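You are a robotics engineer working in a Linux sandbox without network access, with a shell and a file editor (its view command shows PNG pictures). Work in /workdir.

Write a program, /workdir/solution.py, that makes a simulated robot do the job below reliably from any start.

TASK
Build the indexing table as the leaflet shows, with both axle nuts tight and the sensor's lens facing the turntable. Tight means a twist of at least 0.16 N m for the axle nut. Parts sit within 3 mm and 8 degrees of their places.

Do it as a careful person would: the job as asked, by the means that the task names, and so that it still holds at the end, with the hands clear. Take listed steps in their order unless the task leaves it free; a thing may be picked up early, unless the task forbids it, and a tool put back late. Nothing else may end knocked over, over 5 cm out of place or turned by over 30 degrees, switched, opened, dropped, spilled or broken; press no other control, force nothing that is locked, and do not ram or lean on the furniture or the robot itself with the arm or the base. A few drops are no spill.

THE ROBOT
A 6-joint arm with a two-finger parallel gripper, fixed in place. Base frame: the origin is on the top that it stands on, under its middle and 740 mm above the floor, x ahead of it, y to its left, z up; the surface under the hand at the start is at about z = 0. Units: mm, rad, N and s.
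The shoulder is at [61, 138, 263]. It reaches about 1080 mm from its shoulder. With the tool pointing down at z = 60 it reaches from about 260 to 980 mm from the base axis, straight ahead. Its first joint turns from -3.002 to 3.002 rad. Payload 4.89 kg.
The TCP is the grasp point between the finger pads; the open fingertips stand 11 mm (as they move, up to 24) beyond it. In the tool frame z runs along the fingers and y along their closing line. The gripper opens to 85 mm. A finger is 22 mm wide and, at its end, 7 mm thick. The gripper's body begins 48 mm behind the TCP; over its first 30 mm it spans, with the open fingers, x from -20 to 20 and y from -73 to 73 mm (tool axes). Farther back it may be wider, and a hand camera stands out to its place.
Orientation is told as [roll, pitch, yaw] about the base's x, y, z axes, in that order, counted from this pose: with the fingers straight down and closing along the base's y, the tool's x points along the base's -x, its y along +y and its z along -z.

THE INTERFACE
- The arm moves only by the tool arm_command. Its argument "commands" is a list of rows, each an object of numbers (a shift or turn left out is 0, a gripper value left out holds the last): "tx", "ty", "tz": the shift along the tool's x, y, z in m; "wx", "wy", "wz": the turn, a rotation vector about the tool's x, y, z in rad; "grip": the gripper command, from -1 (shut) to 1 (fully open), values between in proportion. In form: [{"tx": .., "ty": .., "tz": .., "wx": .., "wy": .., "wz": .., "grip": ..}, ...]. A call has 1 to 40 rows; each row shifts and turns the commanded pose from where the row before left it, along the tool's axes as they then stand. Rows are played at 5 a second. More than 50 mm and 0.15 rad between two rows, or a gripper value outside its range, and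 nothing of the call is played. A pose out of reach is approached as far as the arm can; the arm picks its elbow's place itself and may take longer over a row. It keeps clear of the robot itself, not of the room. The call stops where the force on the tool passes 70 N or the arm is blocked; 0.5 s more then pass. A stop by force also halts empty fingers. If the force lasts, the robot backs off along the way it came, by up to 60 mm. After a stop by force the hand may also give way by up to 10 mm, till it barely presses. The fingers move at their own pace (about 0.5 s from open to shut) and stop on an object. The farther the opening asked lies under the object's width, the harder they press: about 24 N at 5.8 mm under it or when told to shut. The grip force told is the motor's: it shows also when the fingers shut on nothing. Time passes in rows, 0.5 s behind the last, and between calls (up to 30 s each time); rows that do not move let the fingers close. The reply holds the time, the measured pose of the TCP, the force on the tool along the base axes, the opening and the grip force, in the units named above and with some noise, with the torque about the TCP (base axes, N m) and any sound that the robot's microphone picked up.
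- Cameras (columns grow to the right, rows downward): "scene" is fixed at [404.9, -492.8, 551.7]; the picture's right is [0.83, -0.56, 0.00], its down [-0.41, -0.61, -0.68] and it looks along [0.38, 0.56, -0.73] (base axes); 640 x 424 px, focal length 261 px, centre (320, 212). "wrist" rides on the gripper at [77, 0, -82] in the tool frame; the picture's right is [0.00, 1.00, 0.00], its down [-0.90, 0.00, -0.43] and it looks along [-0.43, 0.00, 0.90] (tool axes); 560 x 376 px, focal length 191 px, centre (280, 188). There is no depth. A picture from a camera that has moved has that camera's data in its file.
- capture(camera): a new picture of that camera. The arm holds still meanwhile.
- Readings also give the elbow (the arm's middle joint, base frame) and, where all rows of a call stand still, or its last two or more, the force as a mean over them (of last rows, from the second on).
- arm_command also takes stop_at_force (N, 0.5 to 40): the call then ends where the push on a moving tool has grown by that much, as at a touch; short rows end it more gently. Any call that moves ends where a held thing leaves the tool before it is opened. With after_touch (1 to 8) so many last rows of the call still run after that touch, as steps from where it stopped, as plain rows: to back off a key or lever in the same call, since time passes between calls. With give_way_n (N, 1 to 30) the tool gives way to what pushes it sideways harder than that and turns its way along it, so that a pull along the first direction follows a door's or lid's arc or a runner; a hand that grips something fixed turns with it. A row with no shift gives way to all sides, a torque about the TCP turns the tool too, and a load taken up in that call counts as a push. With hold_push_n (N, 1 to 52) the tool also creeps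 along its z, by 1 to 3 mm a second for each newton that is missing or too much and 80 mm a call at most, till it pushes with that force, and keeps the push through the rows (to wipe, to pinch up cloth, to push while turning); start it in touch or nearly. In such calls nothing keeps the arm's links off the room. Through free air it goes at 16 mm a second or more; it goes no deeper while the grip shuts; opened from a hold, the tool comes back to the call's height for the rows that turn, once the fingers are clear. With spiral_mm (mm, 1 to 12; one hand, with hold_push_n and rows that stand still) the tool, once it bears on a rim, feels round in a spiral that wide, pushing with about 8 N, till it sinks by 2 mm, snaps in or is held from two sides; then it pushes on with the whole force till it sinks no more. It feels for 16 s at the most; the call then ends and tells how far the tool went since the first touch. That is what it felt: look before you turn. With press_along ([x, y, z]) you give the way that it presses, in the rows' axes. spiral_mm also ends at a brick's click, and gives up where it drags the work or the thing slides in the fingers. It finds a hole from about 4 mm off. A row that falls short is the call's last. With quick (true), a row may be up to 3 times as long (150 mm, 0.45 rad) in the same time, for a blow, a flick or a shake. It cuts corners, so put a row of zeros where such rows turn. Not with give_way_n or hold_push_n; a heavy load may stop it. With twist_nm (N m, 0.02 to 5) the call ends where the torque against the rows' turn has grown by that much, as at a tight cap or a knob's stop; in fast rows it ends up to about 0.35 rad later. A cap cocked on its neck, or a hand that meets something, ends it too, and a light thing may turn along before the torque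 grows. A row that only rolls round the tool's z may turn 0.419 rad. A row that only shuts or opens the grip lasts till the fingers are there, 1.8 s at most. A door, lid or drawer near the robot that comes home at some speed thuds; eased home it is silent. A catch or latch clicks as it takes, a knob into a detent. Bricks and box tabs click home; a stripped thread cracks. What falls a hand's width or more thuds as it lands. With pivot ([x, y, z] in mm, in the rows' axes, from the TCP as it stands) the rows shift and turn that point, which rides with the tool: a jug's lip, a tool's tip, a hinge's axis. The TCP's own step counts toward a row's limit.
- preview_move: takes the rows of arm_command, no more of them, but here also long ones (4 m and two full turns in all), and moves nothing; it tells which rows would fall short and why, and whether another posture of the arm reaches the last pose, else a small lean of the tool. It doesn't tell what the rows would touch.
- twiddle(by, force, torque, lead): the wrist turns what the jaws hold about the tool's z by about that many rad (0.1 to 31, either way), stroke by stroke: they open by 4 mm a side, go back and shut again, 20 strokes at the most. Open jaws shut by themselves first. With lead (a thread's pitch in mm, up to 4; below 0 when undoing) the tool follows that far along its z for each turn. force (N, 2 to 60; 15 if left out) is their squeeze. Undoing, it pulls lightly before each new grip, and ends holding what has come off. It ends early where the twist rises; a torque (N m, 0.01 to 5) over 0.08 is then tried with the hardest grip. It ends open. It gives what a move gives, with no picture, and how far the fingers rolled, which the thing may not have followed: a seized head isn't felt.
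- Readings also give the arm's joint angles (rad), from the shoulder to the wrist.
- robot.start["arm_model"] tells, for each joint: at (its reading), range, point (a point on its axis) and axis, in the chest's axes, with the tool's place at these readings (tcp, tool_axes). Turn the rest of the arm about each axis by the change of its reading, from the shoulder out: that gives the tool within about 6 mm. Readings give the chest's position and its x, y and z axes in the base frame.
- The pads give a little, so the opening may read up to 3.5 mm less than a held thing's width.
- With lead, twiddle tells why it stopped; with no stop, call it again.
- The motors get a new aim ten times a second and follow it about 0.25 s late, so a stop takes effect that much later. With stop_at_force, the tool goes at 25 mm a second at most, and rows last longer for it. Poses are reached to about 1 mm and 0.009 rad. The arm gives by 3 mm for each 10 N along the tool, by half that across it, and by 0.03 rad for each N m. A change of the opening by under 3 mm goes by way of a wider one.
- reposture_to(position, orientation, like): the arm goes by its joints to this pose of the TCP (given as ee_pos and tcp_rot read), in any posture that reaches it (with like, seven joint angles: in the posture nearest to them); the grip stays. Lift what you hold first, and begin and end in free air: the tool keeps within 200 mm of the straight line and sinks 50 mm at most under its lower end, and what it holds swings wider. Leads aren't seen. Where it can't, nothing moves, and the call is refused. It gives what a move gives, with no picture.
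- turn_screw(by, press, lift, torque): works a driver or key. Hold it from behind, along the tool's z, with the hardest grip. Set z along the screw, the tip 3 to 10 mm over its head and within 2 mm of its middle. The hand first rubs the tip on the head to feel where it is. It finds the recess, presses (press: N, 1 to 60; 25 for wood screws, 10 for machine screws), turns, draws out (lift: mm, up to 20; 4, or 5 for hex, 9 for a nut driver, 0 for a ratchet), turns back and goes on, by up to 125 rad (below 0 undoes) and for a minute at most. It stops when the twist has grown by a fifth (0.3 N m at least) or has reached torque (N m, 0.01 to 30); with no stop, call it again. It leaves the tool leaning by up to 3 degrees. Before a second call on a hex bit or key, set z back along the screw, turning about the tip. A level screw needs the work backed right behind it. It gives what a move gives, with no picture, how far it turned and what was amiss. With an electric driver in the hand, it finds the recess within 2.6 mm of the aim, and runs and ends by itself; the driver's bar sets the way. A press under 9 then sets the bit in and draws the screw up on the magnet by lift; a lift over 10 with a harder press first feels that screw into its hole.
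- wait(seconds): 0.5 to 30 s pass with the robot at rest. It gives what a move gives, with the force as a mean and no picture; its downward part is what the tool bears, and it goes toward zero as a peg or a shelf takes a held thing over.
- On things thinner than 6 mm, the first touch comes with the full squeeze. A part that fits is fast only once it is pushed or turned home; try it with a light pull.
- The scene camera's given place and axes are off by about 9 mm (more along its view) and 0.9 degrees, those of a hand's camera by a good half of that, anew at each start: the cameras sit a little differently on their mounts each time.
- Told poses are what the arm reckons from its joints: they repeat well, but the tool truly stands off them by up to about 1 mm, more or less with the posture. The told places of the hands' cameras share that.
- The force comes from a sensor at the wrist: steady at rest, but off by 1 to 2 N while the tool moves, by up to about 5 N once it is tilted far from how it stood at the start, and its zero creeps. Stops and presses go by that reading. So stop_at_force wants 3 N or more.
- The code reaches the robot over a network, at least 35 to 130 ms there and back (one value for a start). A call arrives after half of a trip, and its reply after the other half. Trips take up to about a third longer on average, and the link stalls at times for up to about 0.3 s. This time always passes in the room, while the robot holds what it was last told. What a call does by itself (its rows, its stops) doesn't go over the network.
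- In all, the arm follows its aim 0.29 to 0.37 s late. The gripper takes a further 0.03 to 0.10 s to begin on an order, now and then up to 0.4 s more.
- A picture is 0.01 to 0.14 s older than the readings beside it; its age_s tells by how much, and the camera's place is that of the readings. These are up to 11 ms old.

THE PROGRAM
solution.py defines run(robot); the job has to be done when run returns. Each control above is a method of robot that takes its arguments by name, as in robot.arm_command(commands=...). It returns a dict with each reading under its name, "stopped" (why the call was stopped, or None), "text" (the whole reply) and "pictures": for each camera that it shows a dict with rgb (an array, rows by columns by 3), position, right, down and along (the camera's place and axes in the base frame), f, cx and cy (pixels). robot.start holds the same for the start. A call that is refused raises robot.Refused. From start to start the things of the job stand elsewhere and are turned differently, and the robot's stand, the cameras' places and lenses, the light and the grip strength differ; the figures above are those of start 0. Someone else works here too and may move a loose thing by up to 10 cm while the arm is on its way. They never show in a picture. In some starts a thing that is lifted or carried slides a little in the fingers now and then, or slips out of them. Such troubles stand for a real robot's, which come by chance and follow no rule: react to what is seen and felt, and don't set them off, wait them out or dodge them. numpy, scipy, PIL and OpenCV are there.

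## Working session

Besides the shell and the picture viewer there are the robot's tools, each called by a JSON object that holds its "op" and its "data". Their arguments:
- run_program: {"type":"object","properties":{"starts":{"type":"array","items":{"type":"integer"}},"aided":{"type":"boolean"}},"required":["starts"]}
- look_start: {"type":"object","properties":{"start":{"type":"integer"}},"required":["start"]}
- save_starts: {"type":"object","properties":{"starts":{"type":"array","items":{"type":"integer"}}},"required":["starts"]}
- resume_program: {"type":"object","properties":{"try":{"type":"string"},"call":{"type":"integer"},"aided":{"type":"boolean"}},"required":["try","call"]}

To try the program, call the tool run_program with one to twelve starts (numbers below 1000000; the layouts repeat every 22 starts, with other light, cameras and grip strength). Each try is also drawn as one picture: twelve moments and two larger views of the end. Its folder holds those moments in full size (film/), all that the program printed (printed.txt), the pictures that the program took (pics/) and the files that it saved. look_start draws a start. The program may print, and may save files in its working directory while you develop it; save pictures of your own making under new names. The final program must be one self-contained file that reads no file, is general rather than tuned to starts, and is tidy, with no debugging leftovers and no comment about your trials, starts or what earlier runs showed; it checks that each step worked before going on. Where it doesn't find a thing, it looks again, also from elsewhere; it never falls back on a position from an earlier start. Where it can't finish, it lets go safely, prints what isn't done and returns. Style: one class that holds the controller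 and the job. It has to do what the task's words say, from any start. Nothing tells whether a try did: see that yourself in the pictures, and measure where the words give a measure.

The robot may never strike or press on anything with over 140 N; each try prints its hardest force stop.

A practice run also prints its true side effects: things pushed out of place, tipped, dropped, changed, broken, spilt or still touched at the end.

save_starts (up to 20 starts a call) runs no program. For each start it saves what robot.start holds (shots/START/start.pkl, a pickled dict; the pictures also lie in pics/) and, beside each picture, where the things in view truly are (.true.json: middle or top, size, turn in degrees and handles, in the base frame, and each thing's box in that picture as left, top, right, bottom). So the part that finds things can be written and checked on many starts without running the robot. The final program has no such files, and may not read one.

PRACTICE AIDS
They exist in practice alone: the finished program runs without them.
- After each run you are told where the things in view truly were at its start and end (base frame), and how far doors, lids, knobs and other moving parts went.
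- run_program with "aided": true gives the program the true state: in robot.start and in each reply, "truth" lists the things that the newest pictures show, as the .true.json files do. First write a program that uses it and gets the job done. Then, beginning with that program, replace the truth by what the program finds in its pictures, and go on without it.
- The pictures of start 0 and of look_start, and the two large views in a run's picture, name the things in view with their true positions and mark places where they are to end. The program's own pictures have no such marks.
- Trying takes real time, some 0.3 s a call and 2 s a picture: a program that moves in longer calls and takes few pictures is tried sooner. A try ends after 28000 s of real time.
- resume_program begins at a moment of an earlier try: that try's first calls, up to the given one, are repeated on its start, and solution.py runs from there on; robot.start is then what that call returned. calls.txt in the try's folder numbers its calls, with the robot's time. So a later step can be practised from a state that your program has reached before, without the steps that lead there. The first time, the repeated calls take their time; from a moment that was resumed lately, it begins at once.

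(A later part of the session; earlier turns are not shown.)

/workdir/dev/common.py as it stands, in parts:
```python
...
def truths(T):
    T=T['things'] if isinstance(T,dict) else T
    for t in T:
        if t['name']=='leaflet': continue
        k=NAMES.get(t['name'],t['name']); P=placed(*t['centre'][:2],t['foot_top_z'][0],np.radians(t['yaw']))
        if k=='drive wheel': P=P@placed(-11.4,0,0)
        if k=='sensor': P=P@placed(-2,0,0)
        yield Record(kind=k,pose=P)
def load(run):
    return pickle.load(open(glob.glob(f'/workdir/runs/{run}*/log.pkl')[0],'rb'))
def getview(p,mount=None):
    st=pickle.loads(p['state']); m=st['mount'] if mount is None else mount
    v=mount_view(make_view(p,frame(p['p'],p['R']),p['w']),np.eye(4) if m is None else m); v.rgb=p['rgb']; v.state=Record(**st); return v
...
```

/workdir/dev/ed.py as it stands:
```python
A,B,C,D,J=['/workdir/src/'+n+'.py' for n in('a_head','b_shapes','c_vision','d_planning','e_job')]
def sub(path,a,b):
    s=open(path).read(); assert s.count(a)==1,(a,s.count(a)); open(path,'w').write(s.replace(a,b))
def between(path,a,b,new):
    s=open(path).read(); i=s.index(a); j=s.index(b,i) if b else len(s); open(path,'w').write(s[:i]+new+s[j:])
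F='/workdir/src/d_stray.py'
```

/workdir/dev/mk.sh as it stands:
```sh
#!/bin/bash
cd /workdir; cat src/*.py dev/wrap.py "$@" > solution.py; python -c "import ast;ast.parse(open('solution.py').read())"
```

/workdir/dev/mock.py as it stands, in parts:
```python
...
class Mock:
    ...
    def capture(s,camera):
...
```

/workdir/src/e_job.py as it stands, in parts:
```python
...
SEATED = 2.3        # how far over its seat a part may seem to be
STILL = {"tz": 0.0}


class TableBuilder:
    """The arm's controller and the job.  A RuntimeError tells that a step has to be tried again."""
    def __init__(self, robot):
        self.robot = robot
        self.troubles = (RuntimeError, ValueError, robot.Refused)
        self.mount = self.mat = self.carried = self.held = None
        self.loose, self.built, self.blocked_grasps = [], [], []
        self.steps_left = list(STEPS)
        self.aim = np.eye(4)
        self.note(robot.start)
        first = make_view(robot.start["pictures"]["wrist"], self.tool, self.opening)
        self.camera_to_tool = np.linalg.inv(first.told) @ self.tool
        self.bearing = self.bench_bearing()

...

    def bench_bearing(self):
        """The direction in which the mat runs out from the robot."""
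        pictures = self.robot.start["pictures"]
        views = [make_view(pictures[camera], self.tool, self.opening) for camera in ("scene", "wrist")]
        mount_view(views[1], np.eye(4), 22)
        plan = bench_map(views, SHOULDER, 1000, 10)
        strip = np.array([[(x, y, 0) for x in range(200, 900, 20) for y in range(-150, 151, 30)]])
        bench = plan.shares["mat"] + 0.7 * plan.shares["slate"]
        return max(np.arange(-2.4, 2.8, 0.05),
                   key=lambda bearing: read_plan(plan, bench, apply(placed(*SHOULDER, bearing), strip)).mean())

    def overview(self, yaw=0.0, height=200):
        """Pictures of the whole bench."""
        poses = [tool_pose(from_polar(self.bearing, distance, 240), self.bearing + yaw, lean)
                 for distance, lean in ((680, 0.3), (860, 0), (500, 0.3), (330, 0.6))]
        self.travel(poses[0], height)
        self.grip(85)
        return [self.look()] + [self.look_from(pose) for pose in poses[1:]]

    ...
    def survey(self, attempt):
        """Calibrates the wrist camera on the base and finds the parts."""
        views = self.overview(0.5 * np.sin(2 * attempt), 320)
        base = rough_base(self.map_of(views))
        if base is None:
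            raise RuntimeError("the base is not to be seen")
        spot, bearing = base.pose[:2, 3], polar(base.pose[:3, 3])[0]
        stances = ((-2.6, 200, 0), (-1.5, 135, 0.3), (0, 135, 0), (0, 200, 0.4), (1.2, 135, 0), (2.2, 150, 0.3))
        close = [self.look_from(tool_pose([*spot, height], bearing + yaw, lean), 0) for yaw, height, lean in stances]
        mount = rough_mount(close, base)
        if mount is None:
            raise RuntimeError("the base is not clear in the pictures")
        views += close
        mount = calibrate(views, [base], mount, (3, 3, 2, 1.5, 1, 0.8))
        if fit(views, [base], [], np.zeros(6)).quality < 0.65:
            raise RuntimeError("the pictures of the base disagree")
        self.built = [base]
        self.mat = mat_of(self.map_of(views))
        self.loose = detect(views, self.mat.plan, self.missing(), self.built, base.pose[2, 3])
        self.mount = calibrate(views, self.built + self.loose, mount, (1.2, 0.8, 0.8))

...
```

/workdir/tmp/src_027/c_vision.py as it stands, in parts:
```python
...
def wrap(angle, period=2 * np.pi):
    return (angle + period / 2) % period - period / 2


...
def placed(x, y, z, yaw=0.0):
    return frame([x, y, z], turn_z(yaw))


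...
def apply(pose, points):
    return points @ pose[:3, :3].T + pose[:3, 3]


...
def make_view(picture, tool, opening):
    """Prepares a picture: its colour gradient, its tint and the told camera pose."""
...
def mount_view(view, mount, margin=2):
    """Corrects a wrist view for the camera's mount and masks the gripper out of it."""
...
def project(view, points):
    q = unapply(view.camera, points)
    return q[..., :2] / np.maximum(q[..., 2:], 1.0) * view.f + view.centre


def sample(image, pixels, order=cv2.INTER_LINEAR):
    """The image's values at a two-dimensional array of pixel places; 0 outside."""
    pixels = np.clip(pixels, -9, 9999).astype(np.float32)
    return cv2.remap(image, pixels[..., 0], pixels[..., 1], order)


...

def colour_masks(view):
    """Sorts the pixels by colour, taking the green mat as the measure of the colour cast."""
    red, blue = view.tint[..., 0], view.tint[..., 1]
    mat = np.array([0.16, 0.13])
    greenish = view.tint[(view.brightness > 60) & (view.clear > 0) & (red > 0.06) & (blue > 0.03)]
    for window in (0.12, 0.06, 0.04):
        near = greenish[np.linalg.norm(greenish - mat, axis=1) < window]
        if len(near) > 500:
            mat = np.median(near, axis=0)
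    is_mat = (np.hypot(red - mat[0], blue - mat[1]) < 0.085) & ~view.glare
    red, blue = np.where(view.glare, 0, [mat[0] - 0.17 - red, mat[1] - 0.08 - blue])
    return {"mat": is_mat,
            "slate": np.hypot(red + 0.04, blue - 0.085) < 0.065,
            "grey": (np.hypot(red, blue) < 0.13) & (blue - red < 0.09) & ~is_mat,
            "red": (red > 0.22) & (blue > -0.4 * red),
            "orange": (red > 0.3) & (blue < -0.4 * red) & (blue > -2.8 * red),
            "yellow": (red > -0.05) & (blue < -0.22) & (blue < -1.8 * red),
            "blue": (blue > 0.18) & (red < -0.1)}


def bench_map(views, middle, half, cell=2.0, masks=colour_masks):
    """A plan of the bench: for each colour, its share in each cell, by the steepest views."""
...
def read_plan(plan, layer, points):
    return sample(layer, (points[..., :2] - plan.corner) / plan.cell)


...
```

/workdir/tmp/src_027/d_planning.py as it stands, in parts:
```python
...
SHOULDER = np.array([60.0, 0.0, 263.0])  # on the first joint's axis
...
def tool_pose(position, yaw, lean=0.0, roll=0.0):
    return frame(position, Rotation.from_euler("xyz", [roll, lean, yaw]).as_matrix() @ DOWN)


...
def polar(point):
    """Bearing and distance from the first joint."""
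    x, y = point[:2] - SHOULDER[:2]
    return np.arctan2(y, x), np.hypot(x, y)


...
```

```bash
cd /workdir; cut -c1-400 runs/027_start205/calls.txt; ls runs/027_start205 runs/027_start205/pics; cat runs/027_start205/pics/000_wrist.json; echo; grep -n -i 'force' runs/027_start201/calls.txt | grep -v stop_at_force | cut -c1-300; head -c 1200 runs/027_start201/calls.txt
```

```text
1 6.0 s arm_command
2 9.3 s arm_command
3 10.2 s arm_command
4 11.6 s arm_command
5 12.6 s arm_command
6 13.7 s arm_command
7 15.6 s arm_command
8 18.9 s arm_command
9 20.7 s arm_command
10 23.8 s arm_command
11 24.9 s arm_command
12 26.0 s arm_command
runs/027_start205:
calls.txt
film
film.png
pics
printed.txt
solution.py

runs/027_start205/pics:
000_scene.json
000_scene.png
000_wrist.json
000_wrist.png
{"position": [369.3, -119.4, 379.9], "right": [0.0003, 1.0, -0.0007], "down": [0.9022, 0.0001, 0.4312], "along": [0.4312, -0.0007, -0.9022], "f": 191.4, "cx": 280.0, "cy": 188.0, "age_s": 0.045}
1 4.5 s arm_command
2 5.6 s arm_command
3 5.7 s capture
4 7.8 s arm_command
5 7.9 s capture
6 10.9 s arm_command
7 11.0 s capture
8 13.1 s arm_command
9 13.2 s capture
10 18.7 s arm_command
11 18.8 s capture
12 21.7 s arm_command
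13 21.8 s capture
14 25.2 s arm_command
15 25.2 s capture
16 27.0 s arm_command
17 27.1 s capture
18 30.2 s arm_command
19 30.3 s capture
20 33.1 s arm_command
21 33.2 s capture
22 53.9 s arm_command
23 55.4 s arm_command
24 55.5 s capture
25 57.0 s arm_command
26 60.1 s arm_command
27 60.2 s capture
28 61.7 s arm_command
29 61.8 s capture
30 63.5 s arm_command
31 66.6 s arm_command
32 66.7 s capture
33 68.9 s arm_command
34 70.2 s arm_command
35 71.5 s arm_command
36 72.8 s arm_command
37 74.1 s arm_command
38 82.8 s arm_command
39 84.0 s arm_command
40 85.3 s arm_command
41 86.8 s arm_command
42 88.7 s arm_command
43 88.8 s capture
44 91.8 s arm_command
45 93.1 s arm_command
46 93.2 s capture
47 94.8 s arm_command
48 97.9 s arm_command
49 98.0 s capture
50 99.3 s arm_command
51 99.4 s capture
52 101.2 s arm_command
53 104.7 s arm_command
54 104.8 s capture
55 106.7 s arm_command
56 108.0 s arm_command
57 109.3 s arm_command
58 110.7 s arm_command
59 112.
```

View /workdir/runs/027_start205/film.png

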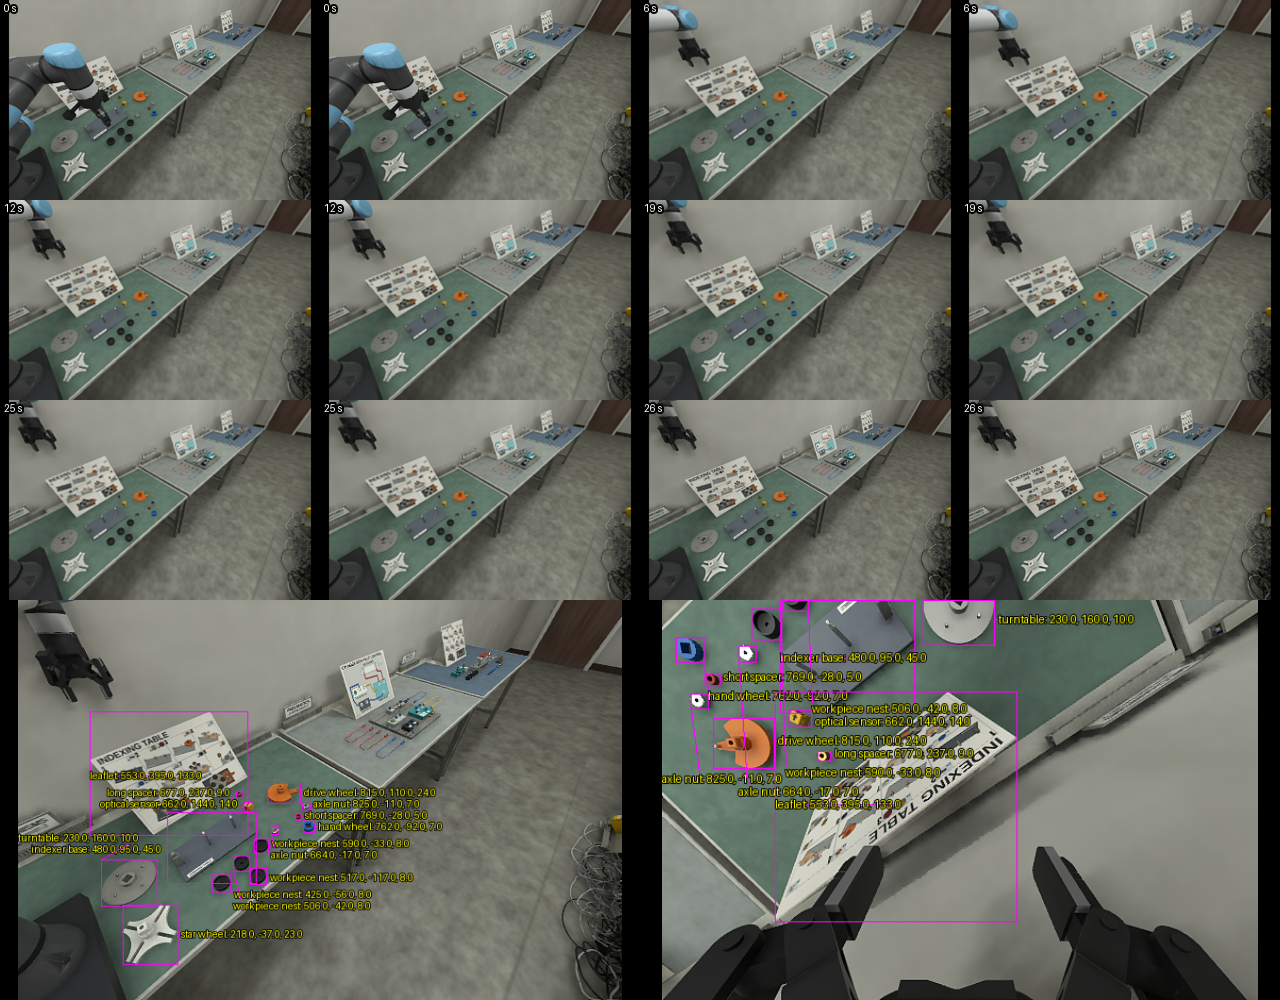

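{"op": "save_starts", "data": {"starts": [205]}}

```text
shots/205: start.pkl, pics/000_scene.true.json, pics/000_wrist.true.json
```

```bash
cd /workdir && cat > /tmp/b.py <<'E'
exec(open('/workdir/dev/common.py').read())
st=pickle.load(open('/workdir/shots/205/start.pkl','rb')); st.setdefault('stopped',None)
j=TableBuilder(Record(start=st,Refused=KeyError)); print('bearing',j.bearing, st['ee_pos'],st['tcp_rot'])
views=[make_view(st['pictures'][c],j.tool,j.opening) for c in('scene','wrist')]; mount_view(views[1],np.eye(4),22)
rows=[]
for v,c in zip(views,('scene','wrist')):
    M=colour_masks(v); im=st['pictures'][c]['rgb']
    m=np.dstack([M['grey']*120,M['mat']*255,M['slate']*255]).astype(np.uint8)
    rows.append(cv2.resize(np.hstack([im,m]),(1280,424)))
plan=bench_map(views,SHOULDER,1000,10)
strip = np.array([[(x, y, 0) for x in range(200, 900, 20) for y in range(-150, 151, 30)]])
for b in np.arange(-.6,2.2,.2): print(round(b,1),[round(float(read_plan(plan,plan.shares[k],apply(placed(*SHOULDER,b),strip)).mean()),2) for k in('mat','slate')])
cv2.imwrite('/workdir/tmp/m.png',np.vstack(rows)[...,::-1])
E
python /tmp/b.py
```

```text
bearing 1.2499999999999871 [446.3, -118.8, 299.4] [0.0, -0.002, 0.0]
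-0.6 [0.66, 0.0]
-0.4 [0.68, 0.0]
-0.2 [0.54, 0.05]
0.0 [0.37, 0.11]
0.2 [0.33, 0.11]
0.4 [0.4, 0.11]
0.6 [0.57, 0.07]
0.8 [0.64, 0.02]
1.0 [0.67, 0.0]
1.2 [0.68, 0.0]
1.4 [0.58, 0.0]
1.6 [0.33, 0.0]
1.8 [0.1, 0.0]
2.0 [0.06, 0.0]
```

View /workdir/tmp/m.png

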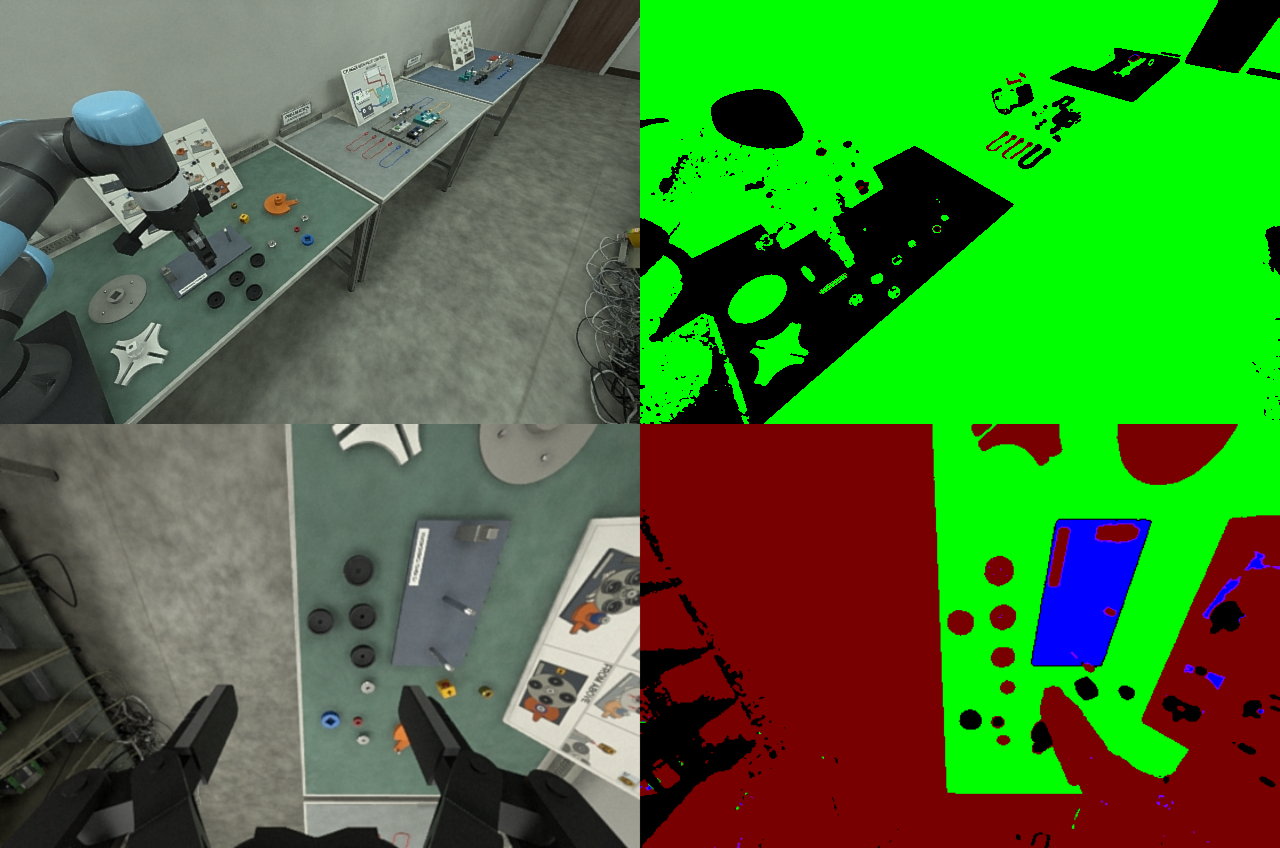

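{"op": "save_starts", "data": {"starts": [1000,1001,1002,1003,1004,1005,1006,1007,1008,1009,1010,1011,1012,1013,1014,1015,1016,1017,1018,1019]}}

```text
shots/1000: start.pkl, pics/000_scene.true.json, pics/000_wrist.true.json
shots/1001: start.pkl, pics/000_scene.true.json, pics/000_wrist.true.json
shots/1002: start.pkl, pics/000_scene.true.json, pics/000_wrist.true.json
shots/1003: start.pkl, pics/000_scene.true.json, pics/000_wrist.true.json
shots/1004: start.pkl, pics/000_scene.true.json, pics/000_wrist.true.json
shots/1005: start.pkl, pics/000_scene.true.json, pics/000_wrist.true.json
shots/1006: start.pkl, pics/000_scene.true.json, pics/000_wrist.true.json
shots/1007: start.pkl, pics/000_scene.true.json, pics/000_wrist.true.json
shots/1008: start.pkl, pics/000_scene.true.json, pics/000_wrist.true.json
shots/1009: start.pkl, pics/000_scene.true.json, pics/000_wrist.true.json
shots/1010: start.pkl, pics/000_scene.true.json, pics/000_wrist.true.json
shots/1011: start.pkl, pics/000_scene.true.json, pics/000_wrist.true.json
shots/1012: start.pkl, pics/000_scene.true.json, pics/000_wrist.true.json
shots/1013: start.pkl, pics/000_scene.true.json, pics/000_wrist.true.json
shots/1014: start.pkl, pics/000_scene.true.json, pics/000_wrist.true.json
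shots/1015: start.pkl, pics/000_scene.true.json, pics/000_wrist.true.json
shots/1016: start.pkl, pics/000_scene.true.json, pics/000_wrist.true.json
shots/1017: start.pkl, pics/000_scene.true.json, pics/000_wrist.true.json
shots/1018: start.pkl, pics/000_scene.true.json, pics/000_wrist.true.json
shots/1019: start.pkl, pics/000_scene.true.json, pics/000_wrist.true.json
```

{"op": "save_starts", "data": {"starts": [1020,1021,1022,1023,1024,1025,1026,1027,1028,1029,1030,1031,1032,1033,1034,1035,1036,1037,1038,1039]}}

```text
shots/1020: start.pkl, pics/000_scene.true.json, pics/000_wrist.true.json
shots/1021: start.pkl, pics/000_scene.true.json, pics/000_wrist.true.json
shots/1022: start.pkl, pics/000_scene.true.json, pics/000_wrist.true.json
shots/1023: start.pkl, pics/000_scene.true.json, pics/000_wrist.true.json
shots/1024: start.pkl, pics/000_scene.true.json, pics/000_wrist.true.json
shots/1025: start.pkl, pics/000_scene.true.json, pics/000_wrist.true.json
shots/1026: start.pkl, pics/000_scene.true.json, pics/000_wrist.true.json
shots/1027: start.pkl, pics/000_scene.true.json, pics/000_wrist.true.json
shots/1028: start.pkl, pics/000_scene.true.json, pics/000_wrist.true.json
shots/1029: start.pkl, pics/000_scene.true.json, pics/000_wrist.true.json
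shots/1030: start.pkl, pics/000_scene.true.json, pics/000_wrist.true.json
shots/1031: start.pkl, pics/000_scene.true.json, pics/000_wrist.true.json
shots/1032: start.pkl, pics/000_scene.true.json, pics/000_wrist.true.json
shots/1033: start.pkl, pics/000_scene.true.json, pics/000_wrist.true.json
shots/1034: start.pkl, pics/000_scene.true.json, pics/000_wrist.true.json
shots/1035: start.pkl, pics/000_scene.true.json, pics/000_wrist.true.json
shots/1036: start.pkl, pics/000_scene.true.json, pics/000_wrist.true.json
shots/1037: start.pkl, pics/000_scene.true.json, pics/000_wrist.true.json
shots/1038: start.pkl, pics/000_scene.true.json, pics/000_wrist.true.json
shots/1039: start.pkl, pics/000_scene.true.json, pics/000_wrist.true.json
```

{"op": "save_starts", "data": {"starts": [1040,1041,1042,1043,1044,1045,1046,1047,1048,1049,1050,1051,1052,1053,1054,1055,1056,1057,1058,1059]}}

```text
shots/1040: start.pkl, pics/000_scene.true.json, pics/000_wrist.true.json
shots/1041: start.pkl, pics/000_scene.true.json, pics/000_wrist.true.json
shots/1042: start.pkl, pics/000_scene.true.json, pics/000_wrist.true.json
shots/1043: start.pkl, pics/000_scene.true.json, pics/000_wrist.true.json
shots/1044: start.pkl, pics/000_scene.true.json, pics/000_wrist.true.json
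shots/1045: start.pkl, pics/000_scene.true.json, pics/000_wrist.true.json
shots/1046: start.pkl, pics/000_scene.true.json, pics/000_wrist.true.json
shots/1047: start.pkl, pics/000_scene.true.json, pics/000_wrist.true.json
shots/1048: start.pkl, pics/000_scene.true.json, pics/000_wrist.true.json
shots/1049: start.pkl, pics/000_scene.true.json, pics/000_wrist.true.json
shots/1050: start.pkl, pics/000_scene.true.json, pics/000_wrist.true.json
shots/1051: start.pkl, pics/000_scene.true.json, pics/000_wrist.true.json
shots/1052: start.pkl, pics/000_scene.true.json, pics/000_wrist.true.json
shots/1053: start.pkl, pics/000_scene.true.json, pics/000_wrist.true.json
shots/1054: start.pkl, pics/000_scene.true.json, pics/000_wrist.true.json
shots/1055: start.pkl, pics/000_scene.true.json, pics/000_wrist.true.json
shots/1056: start.pkl, pics/000_scene.true.json, pics/000_wrist.true.json
shots/1057: start.pkl, pics/000_scene.true.json, pics/000_wrist.true.json
shots/1058: start.pkl, pics/000_scene.true.json, pics/000_wrist.true.json
shots/1059: start.pkl, pics/000_scene.true.json, pics/000_wrist.true.json
```

{"op": "save_starts", "data": {"starts": [1060,1061,1062,1063,1064,1065,1066,1067,1068,1069,1070,1071,1072,1073,1074,1075,1076,1077,1078,1079]}}

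```text
shots/1060: start.pkl, pics/000_scene.true.json, pics/000_wrist.true.json
shots/1061: start.pkl, pics/000_scene.true.json, pics/000_wrist.true.json
shots/1062: start.pkl, pics/000_scene.true.json, pics/000_wrist.true.json
shots/1063: start.pkl, pics/000_scene.true.json, pics/000_wrist.true.json
shots/1064: start.pkl, pics/000_scene.true.json, pics/000_wrist.true.json
shots/1065: start.pkl, pics/000_scene.true.json, pics/000_wrist.true.json
shots/1066: start.pkl, pics/000_scene.true.json, pics/000_wrist.true.json
shots/1067: start.pkl, pics/000_scene.true.json, pics/000_wrist.true.json
shots/1068: start.pkl, pics/000_scene.true.json, pics/000_wrist.true.json
shots/1069: start.pkl, pics/000_scene.true.json, pics/000_wrist.true.json
shots/1070: start.pkl, pics/000_scene.true.json, pics/000_wrist.true.json
shots/1071: start.pkl, pics/000_scene.true.json, pics/000_wrist.true.json
shots/1072: start.pkl, pics/000_scene.true.json, pics/000_wrist.true.json
shots/1073: start.pkl, pics/000_scene.true.json, pics/000_wrist.true.json
shots/1074: start.pkl, pics/000_scene.true.json, pics/000_wrist.true.json
shots/1075: start.pkl, pics/000_scene.true.json, pics/000_wrist.true.json
shots/1076: start.pkl, pics/000_scene.true.json, pics/000_wrist.true.json
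shots/1077: start.pkl, pics/000_scene.true.json, pics/000_wrist.true.json
shots/1078: start.pkl, pics/000_scene.true.json, pics/000_wrist.true.json
shots/1079: start.pkl, pics/000_scene.true.json, pics/000_wrist.true.json
```

{"op": "save_starts", "data": {"starts": [1080,1081,1082,1083,1084,1085,1086,1087,1088,1089,1090,1091,1092,1093,1094,1095,1096,1097,1098,1099]}}

```text
shots/1080: start.pkl, pics/000_scene.true.json, pics/000_wrist.true.json
shots/1081: start.pkl, pics/000_scene.true.json, pics/000_wrist.true.json
shots/1082: start.pkl, pics/000_scene.true.json, pics/000_wrist.true.json
shots/1083: start.pkl, pics/000_scene.true.json, pics/000_wrist.true.json
shots/1084: start.pkl, pics/000_scene.true.json, pics/000_wrist.true.json
shots/1085: start.pkl, pics/000_scene.true.json, pics/000_wrist.true.json
shots/1086: start.pkl, pics/000_scene.true.json, pics/000_wrist.true.json
shots/1087: start.pkl, pics/000_scene.true.json, pics/000_wrist.true.json
shots/1088: start.pkl, pics/000_scene.true.json, pics/000_wrist.true.json
shots/1089: start.pkl, pics/000_scene.true.json, pics/000_wrist.true.json
shots/1090: start.pkl, pics/000_scene.true.json, pics/000_wrist.true.json
shots/1091: start.pkl, pics/000_scene.true.json, pics/000_wrist.true.json
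shots/1092: start.pkl, pics/000_scene.true.json, pics/000_wrist.true.json
shots/1093: start.pkl, pics/000_scene.true.json, pics/000_wrist.true.json
shots/1094: start.pkl, pics/000_scene.true.json, pics/000_wrist.true.json
shots/1095: start.pkl, pics/000_scene.true.json, pics/000_wrist.true.json
shots/1096: start.pkl, pics/000_scene.true.json, pics/000_wrist.true.json
shots/1097: start.pkl, pics/000_scene.true.json, pics/000_wrist.true.json
shots/1098: start.pkl, pics/000_scene.true.json, pics/000_wrist.true.json
shots/1099: start.pkl, pics/000_scene.true.json, pics/000_wrist.true.json
```

{"op": "save_starts", "data": {"starts": [1100,1101,1102,1103,1104,1105,1106,1107,1108,1109,1110,1111,1112,1113,1114,1115,1116,1117,1118,1119]}}

```text
shots/1100: start.pkl, pics/000_scene.true.json, pics/000_wrist.true.json
shots/1101: start.pkl, pics/000_scene.true.json, pics/000_wrist.true.json
shots/1102: start.pkl, pics/000_scene.true.json, pics/000_wrist.true.json
shots/1103: start.pkl, pics/000_scene.true.json, pics/000_wrist.true.json
shots/1104: start.pkl, pics/000_scene.true.json, pics/000_wrist.true.json
shots/1105: start.pkl, pics/000_scene.true.json, pics/000_wrist.true.json
shots/1106: start.pkl, pics/000_scene.true.json, pics/000_wrist.true.json
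shots/1107: start.pkl, pics/000_scene.true.json, pics/000_wrist.true.json
shots/1108: start.pkl, pics/000_scene.true.json, pics/000_wrist.true.json
shots/1109: start.pkl, pics/000_scene.true.json, pics/000_wrist.true.json
shots/1110: start.pkl, pics/000_scene.true.json, pics/000_wrist.true.json
shots/1111: start.pkl, pics/000_scene.true.json, pics/000_wrist.true.json
shots/1112: start.pkl, pics/000_scene.true.json, pics/000_wrist.true.json
shots/1113: start.pkl, pics/000_scene.true.json, pics/000_wrist.true.json
shots/1114: start.pkl, pics/000_scene.true.json, pics/000_wrist.true.json
shots/1115: start.pkl, pics/000_scene.true.json, pics/000_wrist.true.json
shots/1116: start.pkl, pics/000_scene.true.json, pics/000_wrist.true.json
shots/1117: start.pkl, pics/000_scene.true.json, pics/000_wrist.true.json
shots/1118: start.pkl, pics/000_scene.true.json, pics/000_wrist.true.json
shots/1119: start.pkl, pics/000_scene.true.json, pics/000_wrist.true.json
```

```bash
ls /workdir/shots | wc -l; df -h /workdir | tail -1
```

```text
189
/dev/vda        252G  8.8G   73G  11% /
```

```bash
cd /workdir && cat > dev/tinteval.py <<'E'
exec(open('/workdir/dev/common.py').read())
def old(view):
    red, blue = view.tint[..., 0], view.tint[..., 1]
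    mat = np.array([0.16, 0.13])
    greenish = view.tint[(view.brightness > 60) & (view.clear > 0) & (red > 0.06) & (blue > 0.03)]
    for window in (0.12, 0.06, 0.04):
        near = greenish[np.linalg.norm(greenish - mat, axis=1) < window]
        if len(near) > 500: mat = np.median(near, axis=0)
    return mat
def modes(view):
    t=view.tint[(view.brightness>50)&(view.clear>0)]
    e=np.arange(-.2,.6,.01); H=np.histogram2d(*t.T,(e,e))[0]; H=cv2.GaussianBlur(H,(0,0),1.5)
    P=np.argwhere((H==cv2.dilate(H,np.ones((7,7))))&(H>15))
    return [(e[i]+.005,e[j]+.005,H[i,j]) for i,j in P]
R=[]
for s in sorted(int(os.path.basename(d)) for d in glob.glob('/workdir/shots/*')):
    st=pickle.load(open(f'/workdir/shots/{s}/start.pkl','rb')); T=[]
    for f in glob.glob(f'/workdir/shots/{s}/pics/*.true.json'): T+=list(truths(json.load(open(f))))
    base=[t for t in T if t.kind=='base']
    if not base: print('nobase',s); continue
    P=apply(base[0].pose,np.array([(x,y,0) for x in range(-300,301,10) for y in range(-150,151,10) if abs(x)>150 or abs(y)>90]))
    for cam in('scene','wrist'):
        v=make_view(st['pictures'][cam],tool_pose(st['ee_pos'],*st['tcp_rot'][::-1]),85)
        if cam=='wrist': mount_view(v,np.eye(4),22)
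        px=project(v,P)[None]; ok=sample(v.clear,px,cv2.INTER_NEAREST)[0]>0
        t=sample(v.tint,px)[0][ok]; g=t[t[:,0]>np.percentile(t[:,0],60)]; m=np.median(g,0)
        for _ in range(3): k=np.linalg.norm(t-m,axis=1)<.06; m=np.median(t[k],0)
        R.append((s,cam,m,old(v),modes(v),float(np.median(sample(v.brightness,px)[0][ok][k])),k.mean()))
pickle.dump(R,open('/workdir/tmp/tint.pkl','wb'))
M=np.array([r[2] for r in R]); print(len(R),M.min(0),M.max(0),M.mean(0),M.std(0), 'bright',np.percentile([r[5] for r in R],[0,2,50,100]))
print('old wrong',[(r[0],r[1],r[2],r[3]) for r in R if np.linalg.norm(r[2]-r[3])>.03])
im=np.full((800,1600,3),255,np.uint8)
def pt(x,y,o): return (int(o+(x+.3)*1000),int(800-(y+.35)*1000))
for o in(0,800):
    for g in np.arange(-.3,.5,.1): cv2.line(im,pt(g,-.35,o),pt(g,.45,o),(0,0,0) if abs(g)<.01 else (220,)*3); cv2.line(im,pt(-.3,g,o),pt(.5,g,o),(0,0,0) if abs(g)<.01 else (220,)*3)
hs=[]
for r in R:
    for x,y,h in r[4]:
        own=np.hypot(x-r[2][0],y-r[2][1])<.04; c=(0,160,0) if own else (0,0,255) if h>100 else (255,150,0)
        if own: hs.append((round(h),r[0],r[1]))
        j=np.random.uniform(-.004,.004,2)
        cv2.circle(im,pt(x+j[0],y+j[1],0),2,c,-1); cv2.circle(im,pt(x-r[2][0],y-r[2][1],800),2,c,-1)
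print(len(hs),sorted(hs)[:6]); cv2.imwrite('/workdir/tmp/m.png',im)
E
python dev/tinteval.py
```

```text
Traceback (most recent call last):
  File "/workdir/dev/tinteval.py", line 26, in <module>
    t=sample(v.tint,px)[0][ok]; g=t[t[:,0]>np.percentile(t[:,0],60)]; m=np.median(g,0)
                                           ~~~~~~~~~~~~~^^^^^^^^^^^
IndexError: index -1 is out of bounds for axis 0 with size 0
```

View /workdir/tmp/m.png

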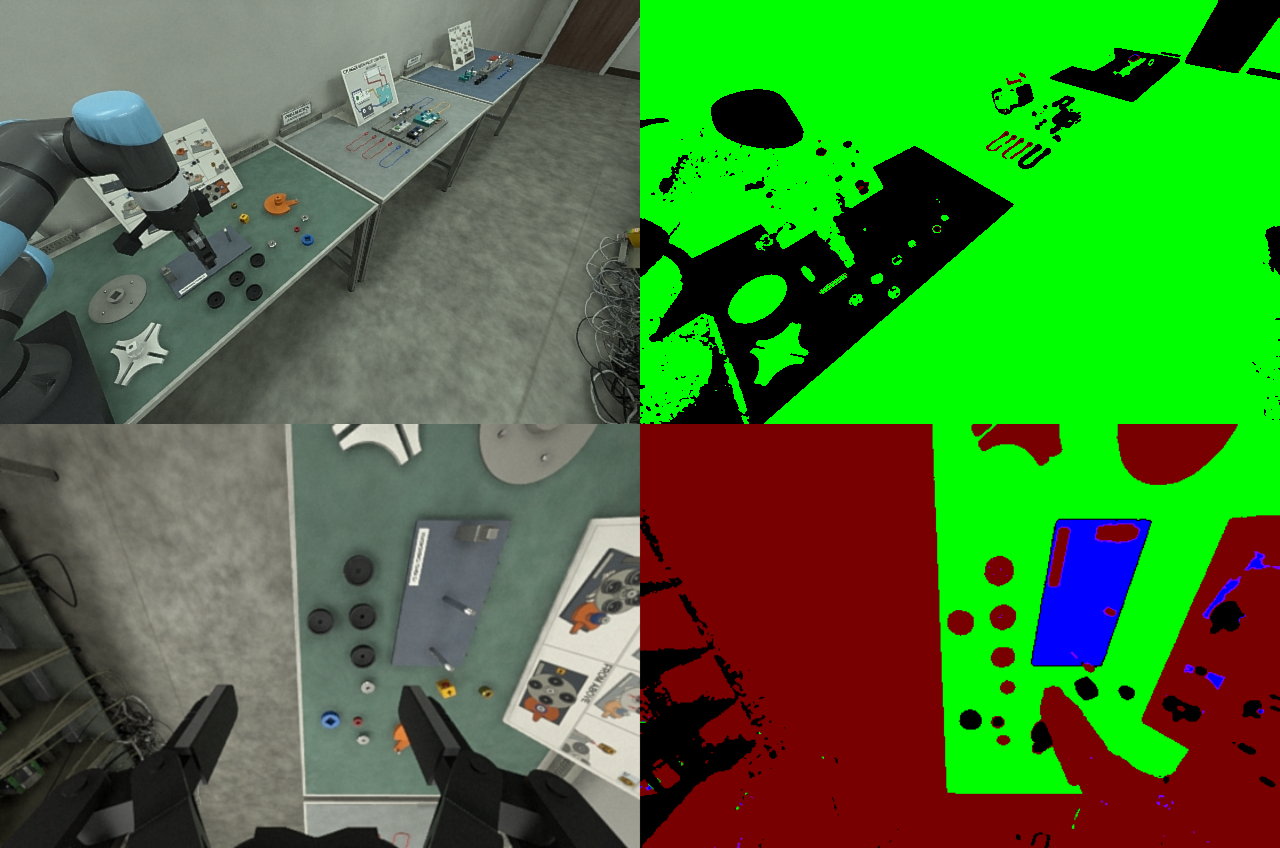

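```bash
cd /workdir && sed -i 's/^        t=sample(v.tint,px)\[0\]\[ok\]/        if ok.sum()<60: print(s,cam[0],end="; "); continue\n&/' dev/tinteval.py && python dev/tinteval.py
```

```text
53 w; 81 w; 1053 w; 1065 w; 1097 w; 1109 w; 1115 w; 371 [0.07 0.02] [0.27 0.21] [0.17 0.12] [0.03 0.04] bright [ 72.    93.97 122.14 229.93]
old wrong [(205, 'scene', array([0.26, 0.14], dtype=float32), array([0.06, 0.11], dtype=float32)), (1015, 'scene', array([0.27, 0.03], dtype=float32), array([0.07, 0.03], dtype=float32)), (1076, 'wrist', array([0.26, 0.03], dtype=float32), array([0.12, 0.07], dtype=float32))]
371 [(611, 1042, 'scene'), (638, 55, 'scene'), (683, 1118, 'scene'), (684, 1096, 'scene'), (757, 1056, 'scene'), (774, 64, 'scene')]
```

View /workdir/tmp/m.png

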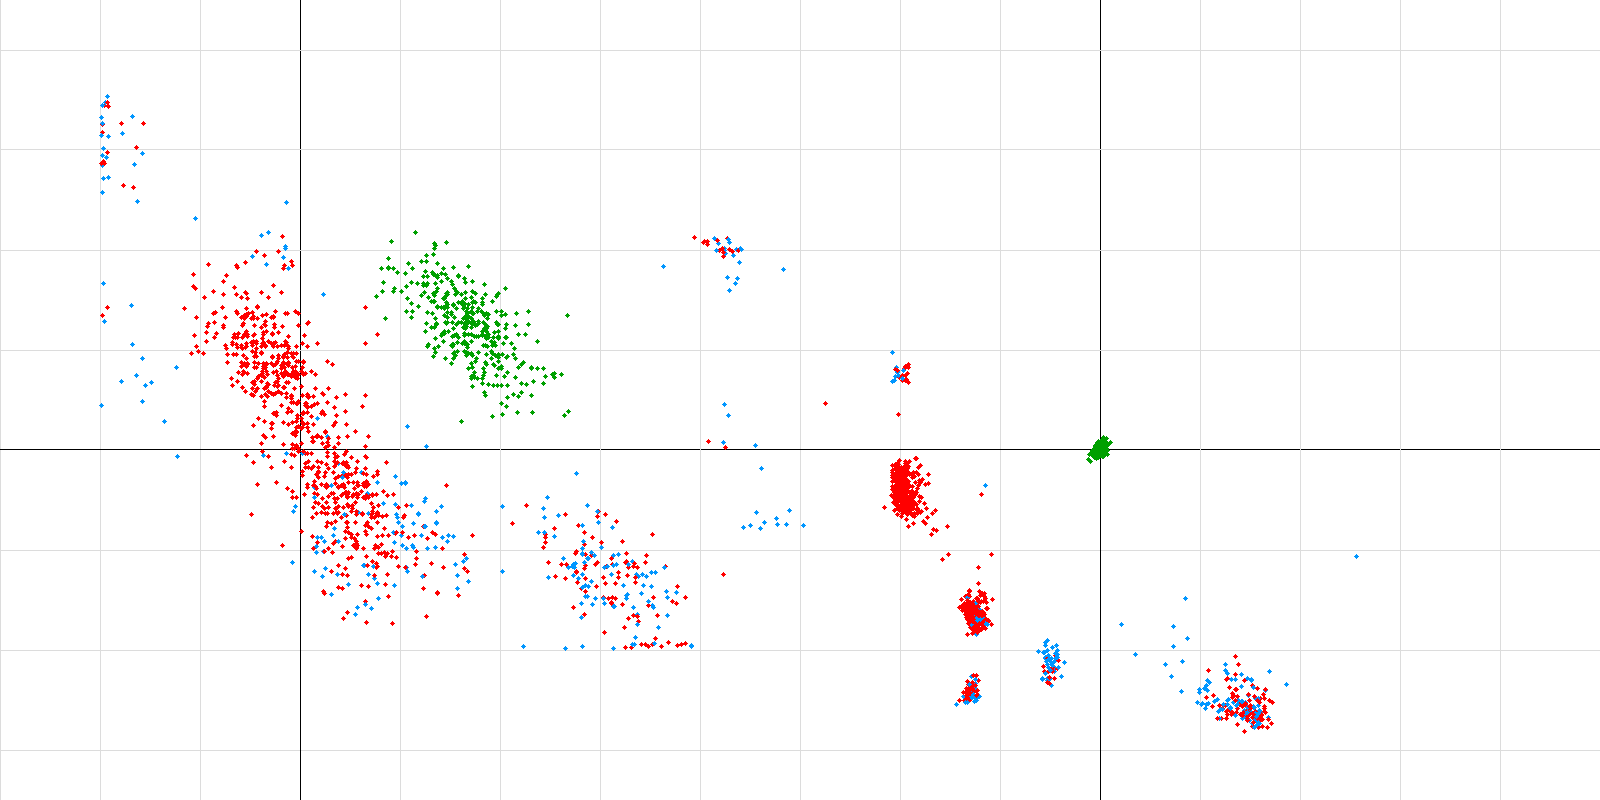

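```bash
cd /workdir && cat > /tmp/e.py <<'E'
exec(open('/workdir/dev/ed.py').read())
between(C,'def colour_masks(view):','    is_mat = ','''def mat_tint(view):
    """The mat's tint under the camera's colour cast: it is the greenest of a picture's main tints."""
    tints, bins = view.tint[(view.brightness > 50) & (view.clear > 0)], np.arange(-0.2, 0.6, 0.01)
    counts = cv2.GaussianBlur(np.histogram2d(*tints.T, (bins, bins))[0], (0, 0), 1.5)
    main = bins[np.argwhere((counts == cv2.dilate(counts, np.ones((7, 7)))) & (counts > 60))] + 0.005
    green = main[(main @ [1, 0.6] > 0.13) & (main.min(axis=1) > -0.04)]
    if not len(green):
        return np.array([0.17, 0.12])
    greenest = green[(green @ [1, 1.2]).argmax()]
    return np.median(tints[np.linalg.norm(tints - greenest, axis=1) < 0.04], axis=0)


def colour_masks(view):
    """Sorts the pixels by colour, taking the green mat as the measure of the colour cast."""
    red, blue, mat = view.tint[..., 0], view.tint[..., 1], mat_tint(view)
''')
sub(J,"self.bearing = self.bench_bearing()",'self.bearing = self.bench_bearing(robot.start["pictures"])')
sub(J,'''    def bench_bearing(self):
        """The direction in which the mat runs out from the robot."""
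        pictures = self.robot.start["pictures"]
        views = [make_view(pictures[camera], self.tool, self.opening) for camera in ("scene", "wrist")]
''','''    def bench_bearing(self, pictures):
        """The direction in which the mat runs out from the robot."""
        views = [make_view(pictures[camera], self.tool, self.opening) for camera in CAMERAS]
''')
sub(J,'''        views = self.overview(0.5 * np.sin(2 * attempt), 320)
''','''        if attempt:
            pictures = {camera: self.robot.capture(camera=camera)["pictures"][camera] for camera in CAMERAS}
            self.bearing = self.bench_bearing(pictures)
        views = self.overview(0.5 * np.sin(2 * attempt), 320)
''')
sub(J,'''STILL = {"tz": 0.0}
''','''STILL = {"tz": 0.0}
CAMERAS = ("scene", "wrist")
''')
E
python /tmp/e.py; cat > dev/bearingeval.py <<'E'
exec(open('/workdir/dev/common.py').read())
R={(r[0],r[1]):r for r in pickle.load(open('/workdir/tmp/tint.pkl','rb'))}
print('brightest',sorted([(round(r[5]),)+k for k,r in R.items()])[-8:]); print('darkest',sorted([(round(r[5]),)+k for k,r in R.items()])[:6])
rng=np.random.default_rng(1); B=[]; B2=[]
for s in sorted(int(os.path.basename(d)) for d in glob.glob('/workdir/shots/*')):
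    st=pickle.load(open(f'/workdir/shots/{s}/start.pkl','rb')); st.setdefault('stopped',None)
    j=TableBuilder(Record(start=st,Refused=KeyError)); T=[]
    for f in glob.glob(f'/workdir/shots/{s}/pics/*.true.json'): T+=list(truths(json.load(open(f))))
    tb=polar([t for t in T if t.kind=='base'][0].pose[:3,3])[0]
    B.append((round(float(wrap(j.bearing-tb)),2),s))
    for cam in CAMERAS:
        v=make_view(st['pictures'][cam],j.tool,j.opening)
        if cam=='wrist': mount_view(v,np.eye(4),22)
        if (s,cam) in R and np.linalg.norm(mat_tint(v)-R[s,cam][2])>.025: print('off',s,cam,mat_tint(v),R[s,cam][2])
    # an extra random cast as large as the natural one
    P={c:dict(p,rgb=np.clip(p['rgb']*np.exp(rng.normal(0,1)*np.array([.028,0,-.033])+rng.normal(0,1)*np.array([.017,0,.017])),0,255).astype(np.uint8)) for c,p in st['pictures'].items()}
    B2.append((round(float(wrap(j.bench_bearing(P)-tb)),2),s))
for b in(B,B2): print(sorted(b)[:4],sorted(b)[-4:])
E
python dev/bearingeval.py
```

```text
brightest [(164, 1117, 'wrist'), (167, 1036, 'wrist'), (167, 1073, 'wrist'), (169, 1022, 'wrist'), (175, 1016, 'wrist'), (175, 1058, 'wrist'), (176, 52, 'wrist'), (230, 1062, 'scene')]
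darkest [(72, 57, 'wrist'), (89, 1083, 'scene'), (91, 86, 'wrist'), (92, 1012, 'scene'), (92, 1074, 'scene'), (93, 57, 'scene')]
[(-0.27, 0), (-0.27, 1012), (-0.27, 1034), (-0.22, 7)] [(0.07, 1013), (0.07, 1035), (0.07, 1079), (0.1, 1044)]
[(-0.27, 0), (-0.27, 1012), (-0.27, 1034), (-0.27, 1100)] [(0.07, 1035), (0.07, 1079), (0.07, 1101), (0.1, 1044)]
```

```bash
cd /workdir && python - <<'E'
import cv2,numpy as np
ims=[cv2.resize(cv2.imread(f'/workdir/shots/{s}/pics/000_{c}.png'),(480,320)) for s,c in((1062,'scene'),(1062,'wrist'),(52,'wrist'),(57,'wrist'),(1076,'wrist'),(1053,'wrist'))]
cv2.imwrite('/workdir/tmp/m.png',np.vstack([np.hstack(ims[:3]),np.hstack(ims[3:])]))
E
```

```text
(no output)
```

View /workdir/tmp/m.png

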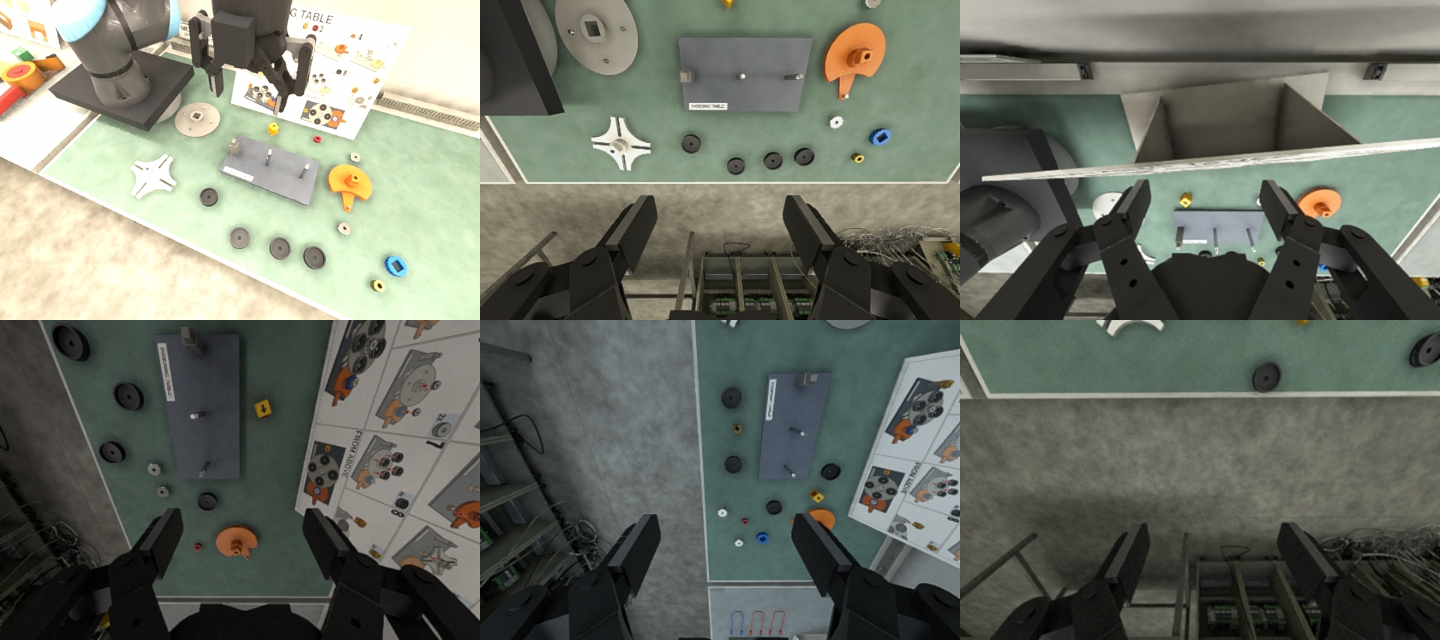

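```bash
cd /workdir && cat > /tmp/x.py <<'E'
exec(open('/workdir/dev/common.py').read())
rows=[]
for s in sorted(int(os.path.basename(d)) for d in glob.glob('/workdir/shots/*')):
    st=pickle.load(open(f'/workdir/shots/{s}/start.pkl','rb')); p=st['pictures']['wrist']
    v=make_view(p,tool_pose(st['ee_pos'],*st['tcp_rot'][::-1]),85); mount_view(v,np.eye(4),22)
    m=cv2.erode(colour_masks(v)['mat'].astype(np.uint8),np.ones((7,7)))>0
    g=p['rgb'].astype(np.float32).mean(2); G=np.hypot(*[np.linalg.norm(x,axis=2) for x in v.gradient])
    def mag(a): return np.hypot(cv2.Scharr(a,-1,1,0),cv2.Scharr(a,-1,0,1))
    a,b=mag(g),mag(cv2.GaussianBlur(g,(0,0),2)); k=(b>np.percentile(b,98))
    rows.append((s,np.median(G[m]),np.median(cv2.dilate(a,np.ones((3,3)))[k]/b[k]),*mat_tint(v),*st['ee_pos'],p['f']))
A=np.array(rows)
for i,n in enumerate(['grain','sharp','red','blue','x','y','z','f']):
    o=A[np.argsort(A[:,i+1])]; print(n,[(int(r[0]),round(float(r[i+1]),2)) for r in list(o[:4])+list(o[-4:])],'tried',np.round([A[:28,i+1].min(),A[:28,i+1].max()],2))
src=open('/workdir/dev/tinteval.py').read(); exec(src[src.index('def old'):src.index('def modes')])
n=0
for d in sorted(glob.glob('/workdir/runs/02[136]*/log.pkl')):
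    L=pickle.load(open(d,'rb')); V=[getview(p) for p in L]; T=np.array([mat_tint(v) for v in V]); O=np.array([old(v) for v in V]); m=np.median(T,0); n+=len(L)
    e=np.linalg.norm(T-m,axis=1); eo=np.linalg.norm(O-m,axis=1)
    if max(e.max(),eo.max())>.04: print(d[14:26],m,'new',round(e.max(),3),L[e.argmax()]['name'],'old',round(eo.max(),3))
print(n)
E
python /tmp/x.py; OMP_NUM_THREADS=1 python dev/surveyeval.py $(ls runs | grep '^02[136]') | grep -v other
```

```text
grain [(1040, 1.29), (89, 1.29), (1061, 1.29), (1109, 1.3), (56, 3.46), (70, 3.46), (1093, 3.56), (1095, 3.73)] tried [1.42 3.44]
sharp [(1009, 2.18), (1064, 2.31), (3, 2.32), (1099, 2.34), (73, 3.95), (1017, 3.98), (1045, 4.01), (59, 4.27)] tried [2.32 3.94]
red [(69, 0.08), (1103, 0.08), (1054, 0.09), (73, 0.09), (1006, 0.25), (1005, 0.25), (1076, 0.26), (59, 0.27)] tried [0.1  0.22]
blue [(1076, 0.03), (58, 0.04), (1058, 0.04), (1048, 0.04), (56, 0.19), (1013, 0.19), (1108, 0.21), (61, 0.22)] tried [0.07 0.19]
x [(1, -245.4), (23, -225.1), (17, -217.8), (1083, -210.2), (1069, 616.9), (1074, 625.5), (80, 634.2), (1090, 646.3)] tried [-245.4  586.8]
y [(54, -526.6), (1118, -403.7), (1004, -372.0), (1092, -356.5), (1001, 630.6), (1059, 632.6), (55, 639.6), (1042, 642.9)] tried [-315.4  605.2]
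z [(2, 264.3), (1116, 264.3), (1006, 265.1), (1107, 265.9), (1101, 372.2), (1086, 373.8), (1016, 373.9), (1106, 374.5)] tried [264.3 367.8]
f [(0, 191.4), (1, 191.4), (2, 191.4), (3, 191.4), (1116, 191.4), (1117, 191.4), (1118, 191.4), (1119, 191.4)] tried [191.4 191.4]
2217
long spacer
    true 21 [(0.86, 0.76), (0.9, 0.79), (0.87, 0.95), (0.9, 0.91)]
    nothing 0 []
short spacer
    true 21 [(0.64, 0.91), (0.86, 0.96), (0.9, 0.98), (0.93, 0.97)]
    nothing 3 [(0.31, 0.2), (0.26, 0.21), (0.21, 0.2)]
drive wheel
    true 21 [(0.72, 0.78), (0.79, 0.76), (0.85, 0.79), (0.85, 0.79)]
    nothing 2 [(0.22, 0.16), (0.2, 0.16)]
star wheel
    true 21 [(0.81, 0.99), (0.85, 0.99), (0.85, 0.99), (0.85, 0.99)]
    nothing 42 [(0.25, 0.46), (0.23, 0.52), (0.23, 0.5), (0.22, 0.51)]
hand wheel
    true 21 [(0.85, 0.78), (0.87, 0.91), (0.91, 0.79), (0.9, 0.93)]
    nothing 0 []
turntable
    true 21 [(0.84, 1.0), (0.87, 0.97), (0.87, 1.0), (0.88, 1.0)]
    nothing 63 [(0.28, 0.25), (0.25, 0.24), (0.25, 0.24), (0.22, 0.31)]
nut
    true 42 [(0.69, 0.62), (0.64, 0.9), (0.74, 0.63), (0.66, 0.99)]
    nothing 53 [(0.35, 0.57), (0.34, 0.58), (0.33, 0.55), (0.33, 0.54)]
nest
    true 84 [(0.55, 0.53), (0.55, 0.59), (0.46, 1.0), (0.47, 0.99)]
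    nothing 1 [(0.2, 0.46)]
sensor
    true 21 [(0.67, 0.71), (0.67, 0.82), (0.68, 0.79), (0.76, 0.68)]
    nothing 0 []
```

```bash
cd /workdir && dev/mk.sh && cp -r src tmp/src_028
```

```text
(no output)
```

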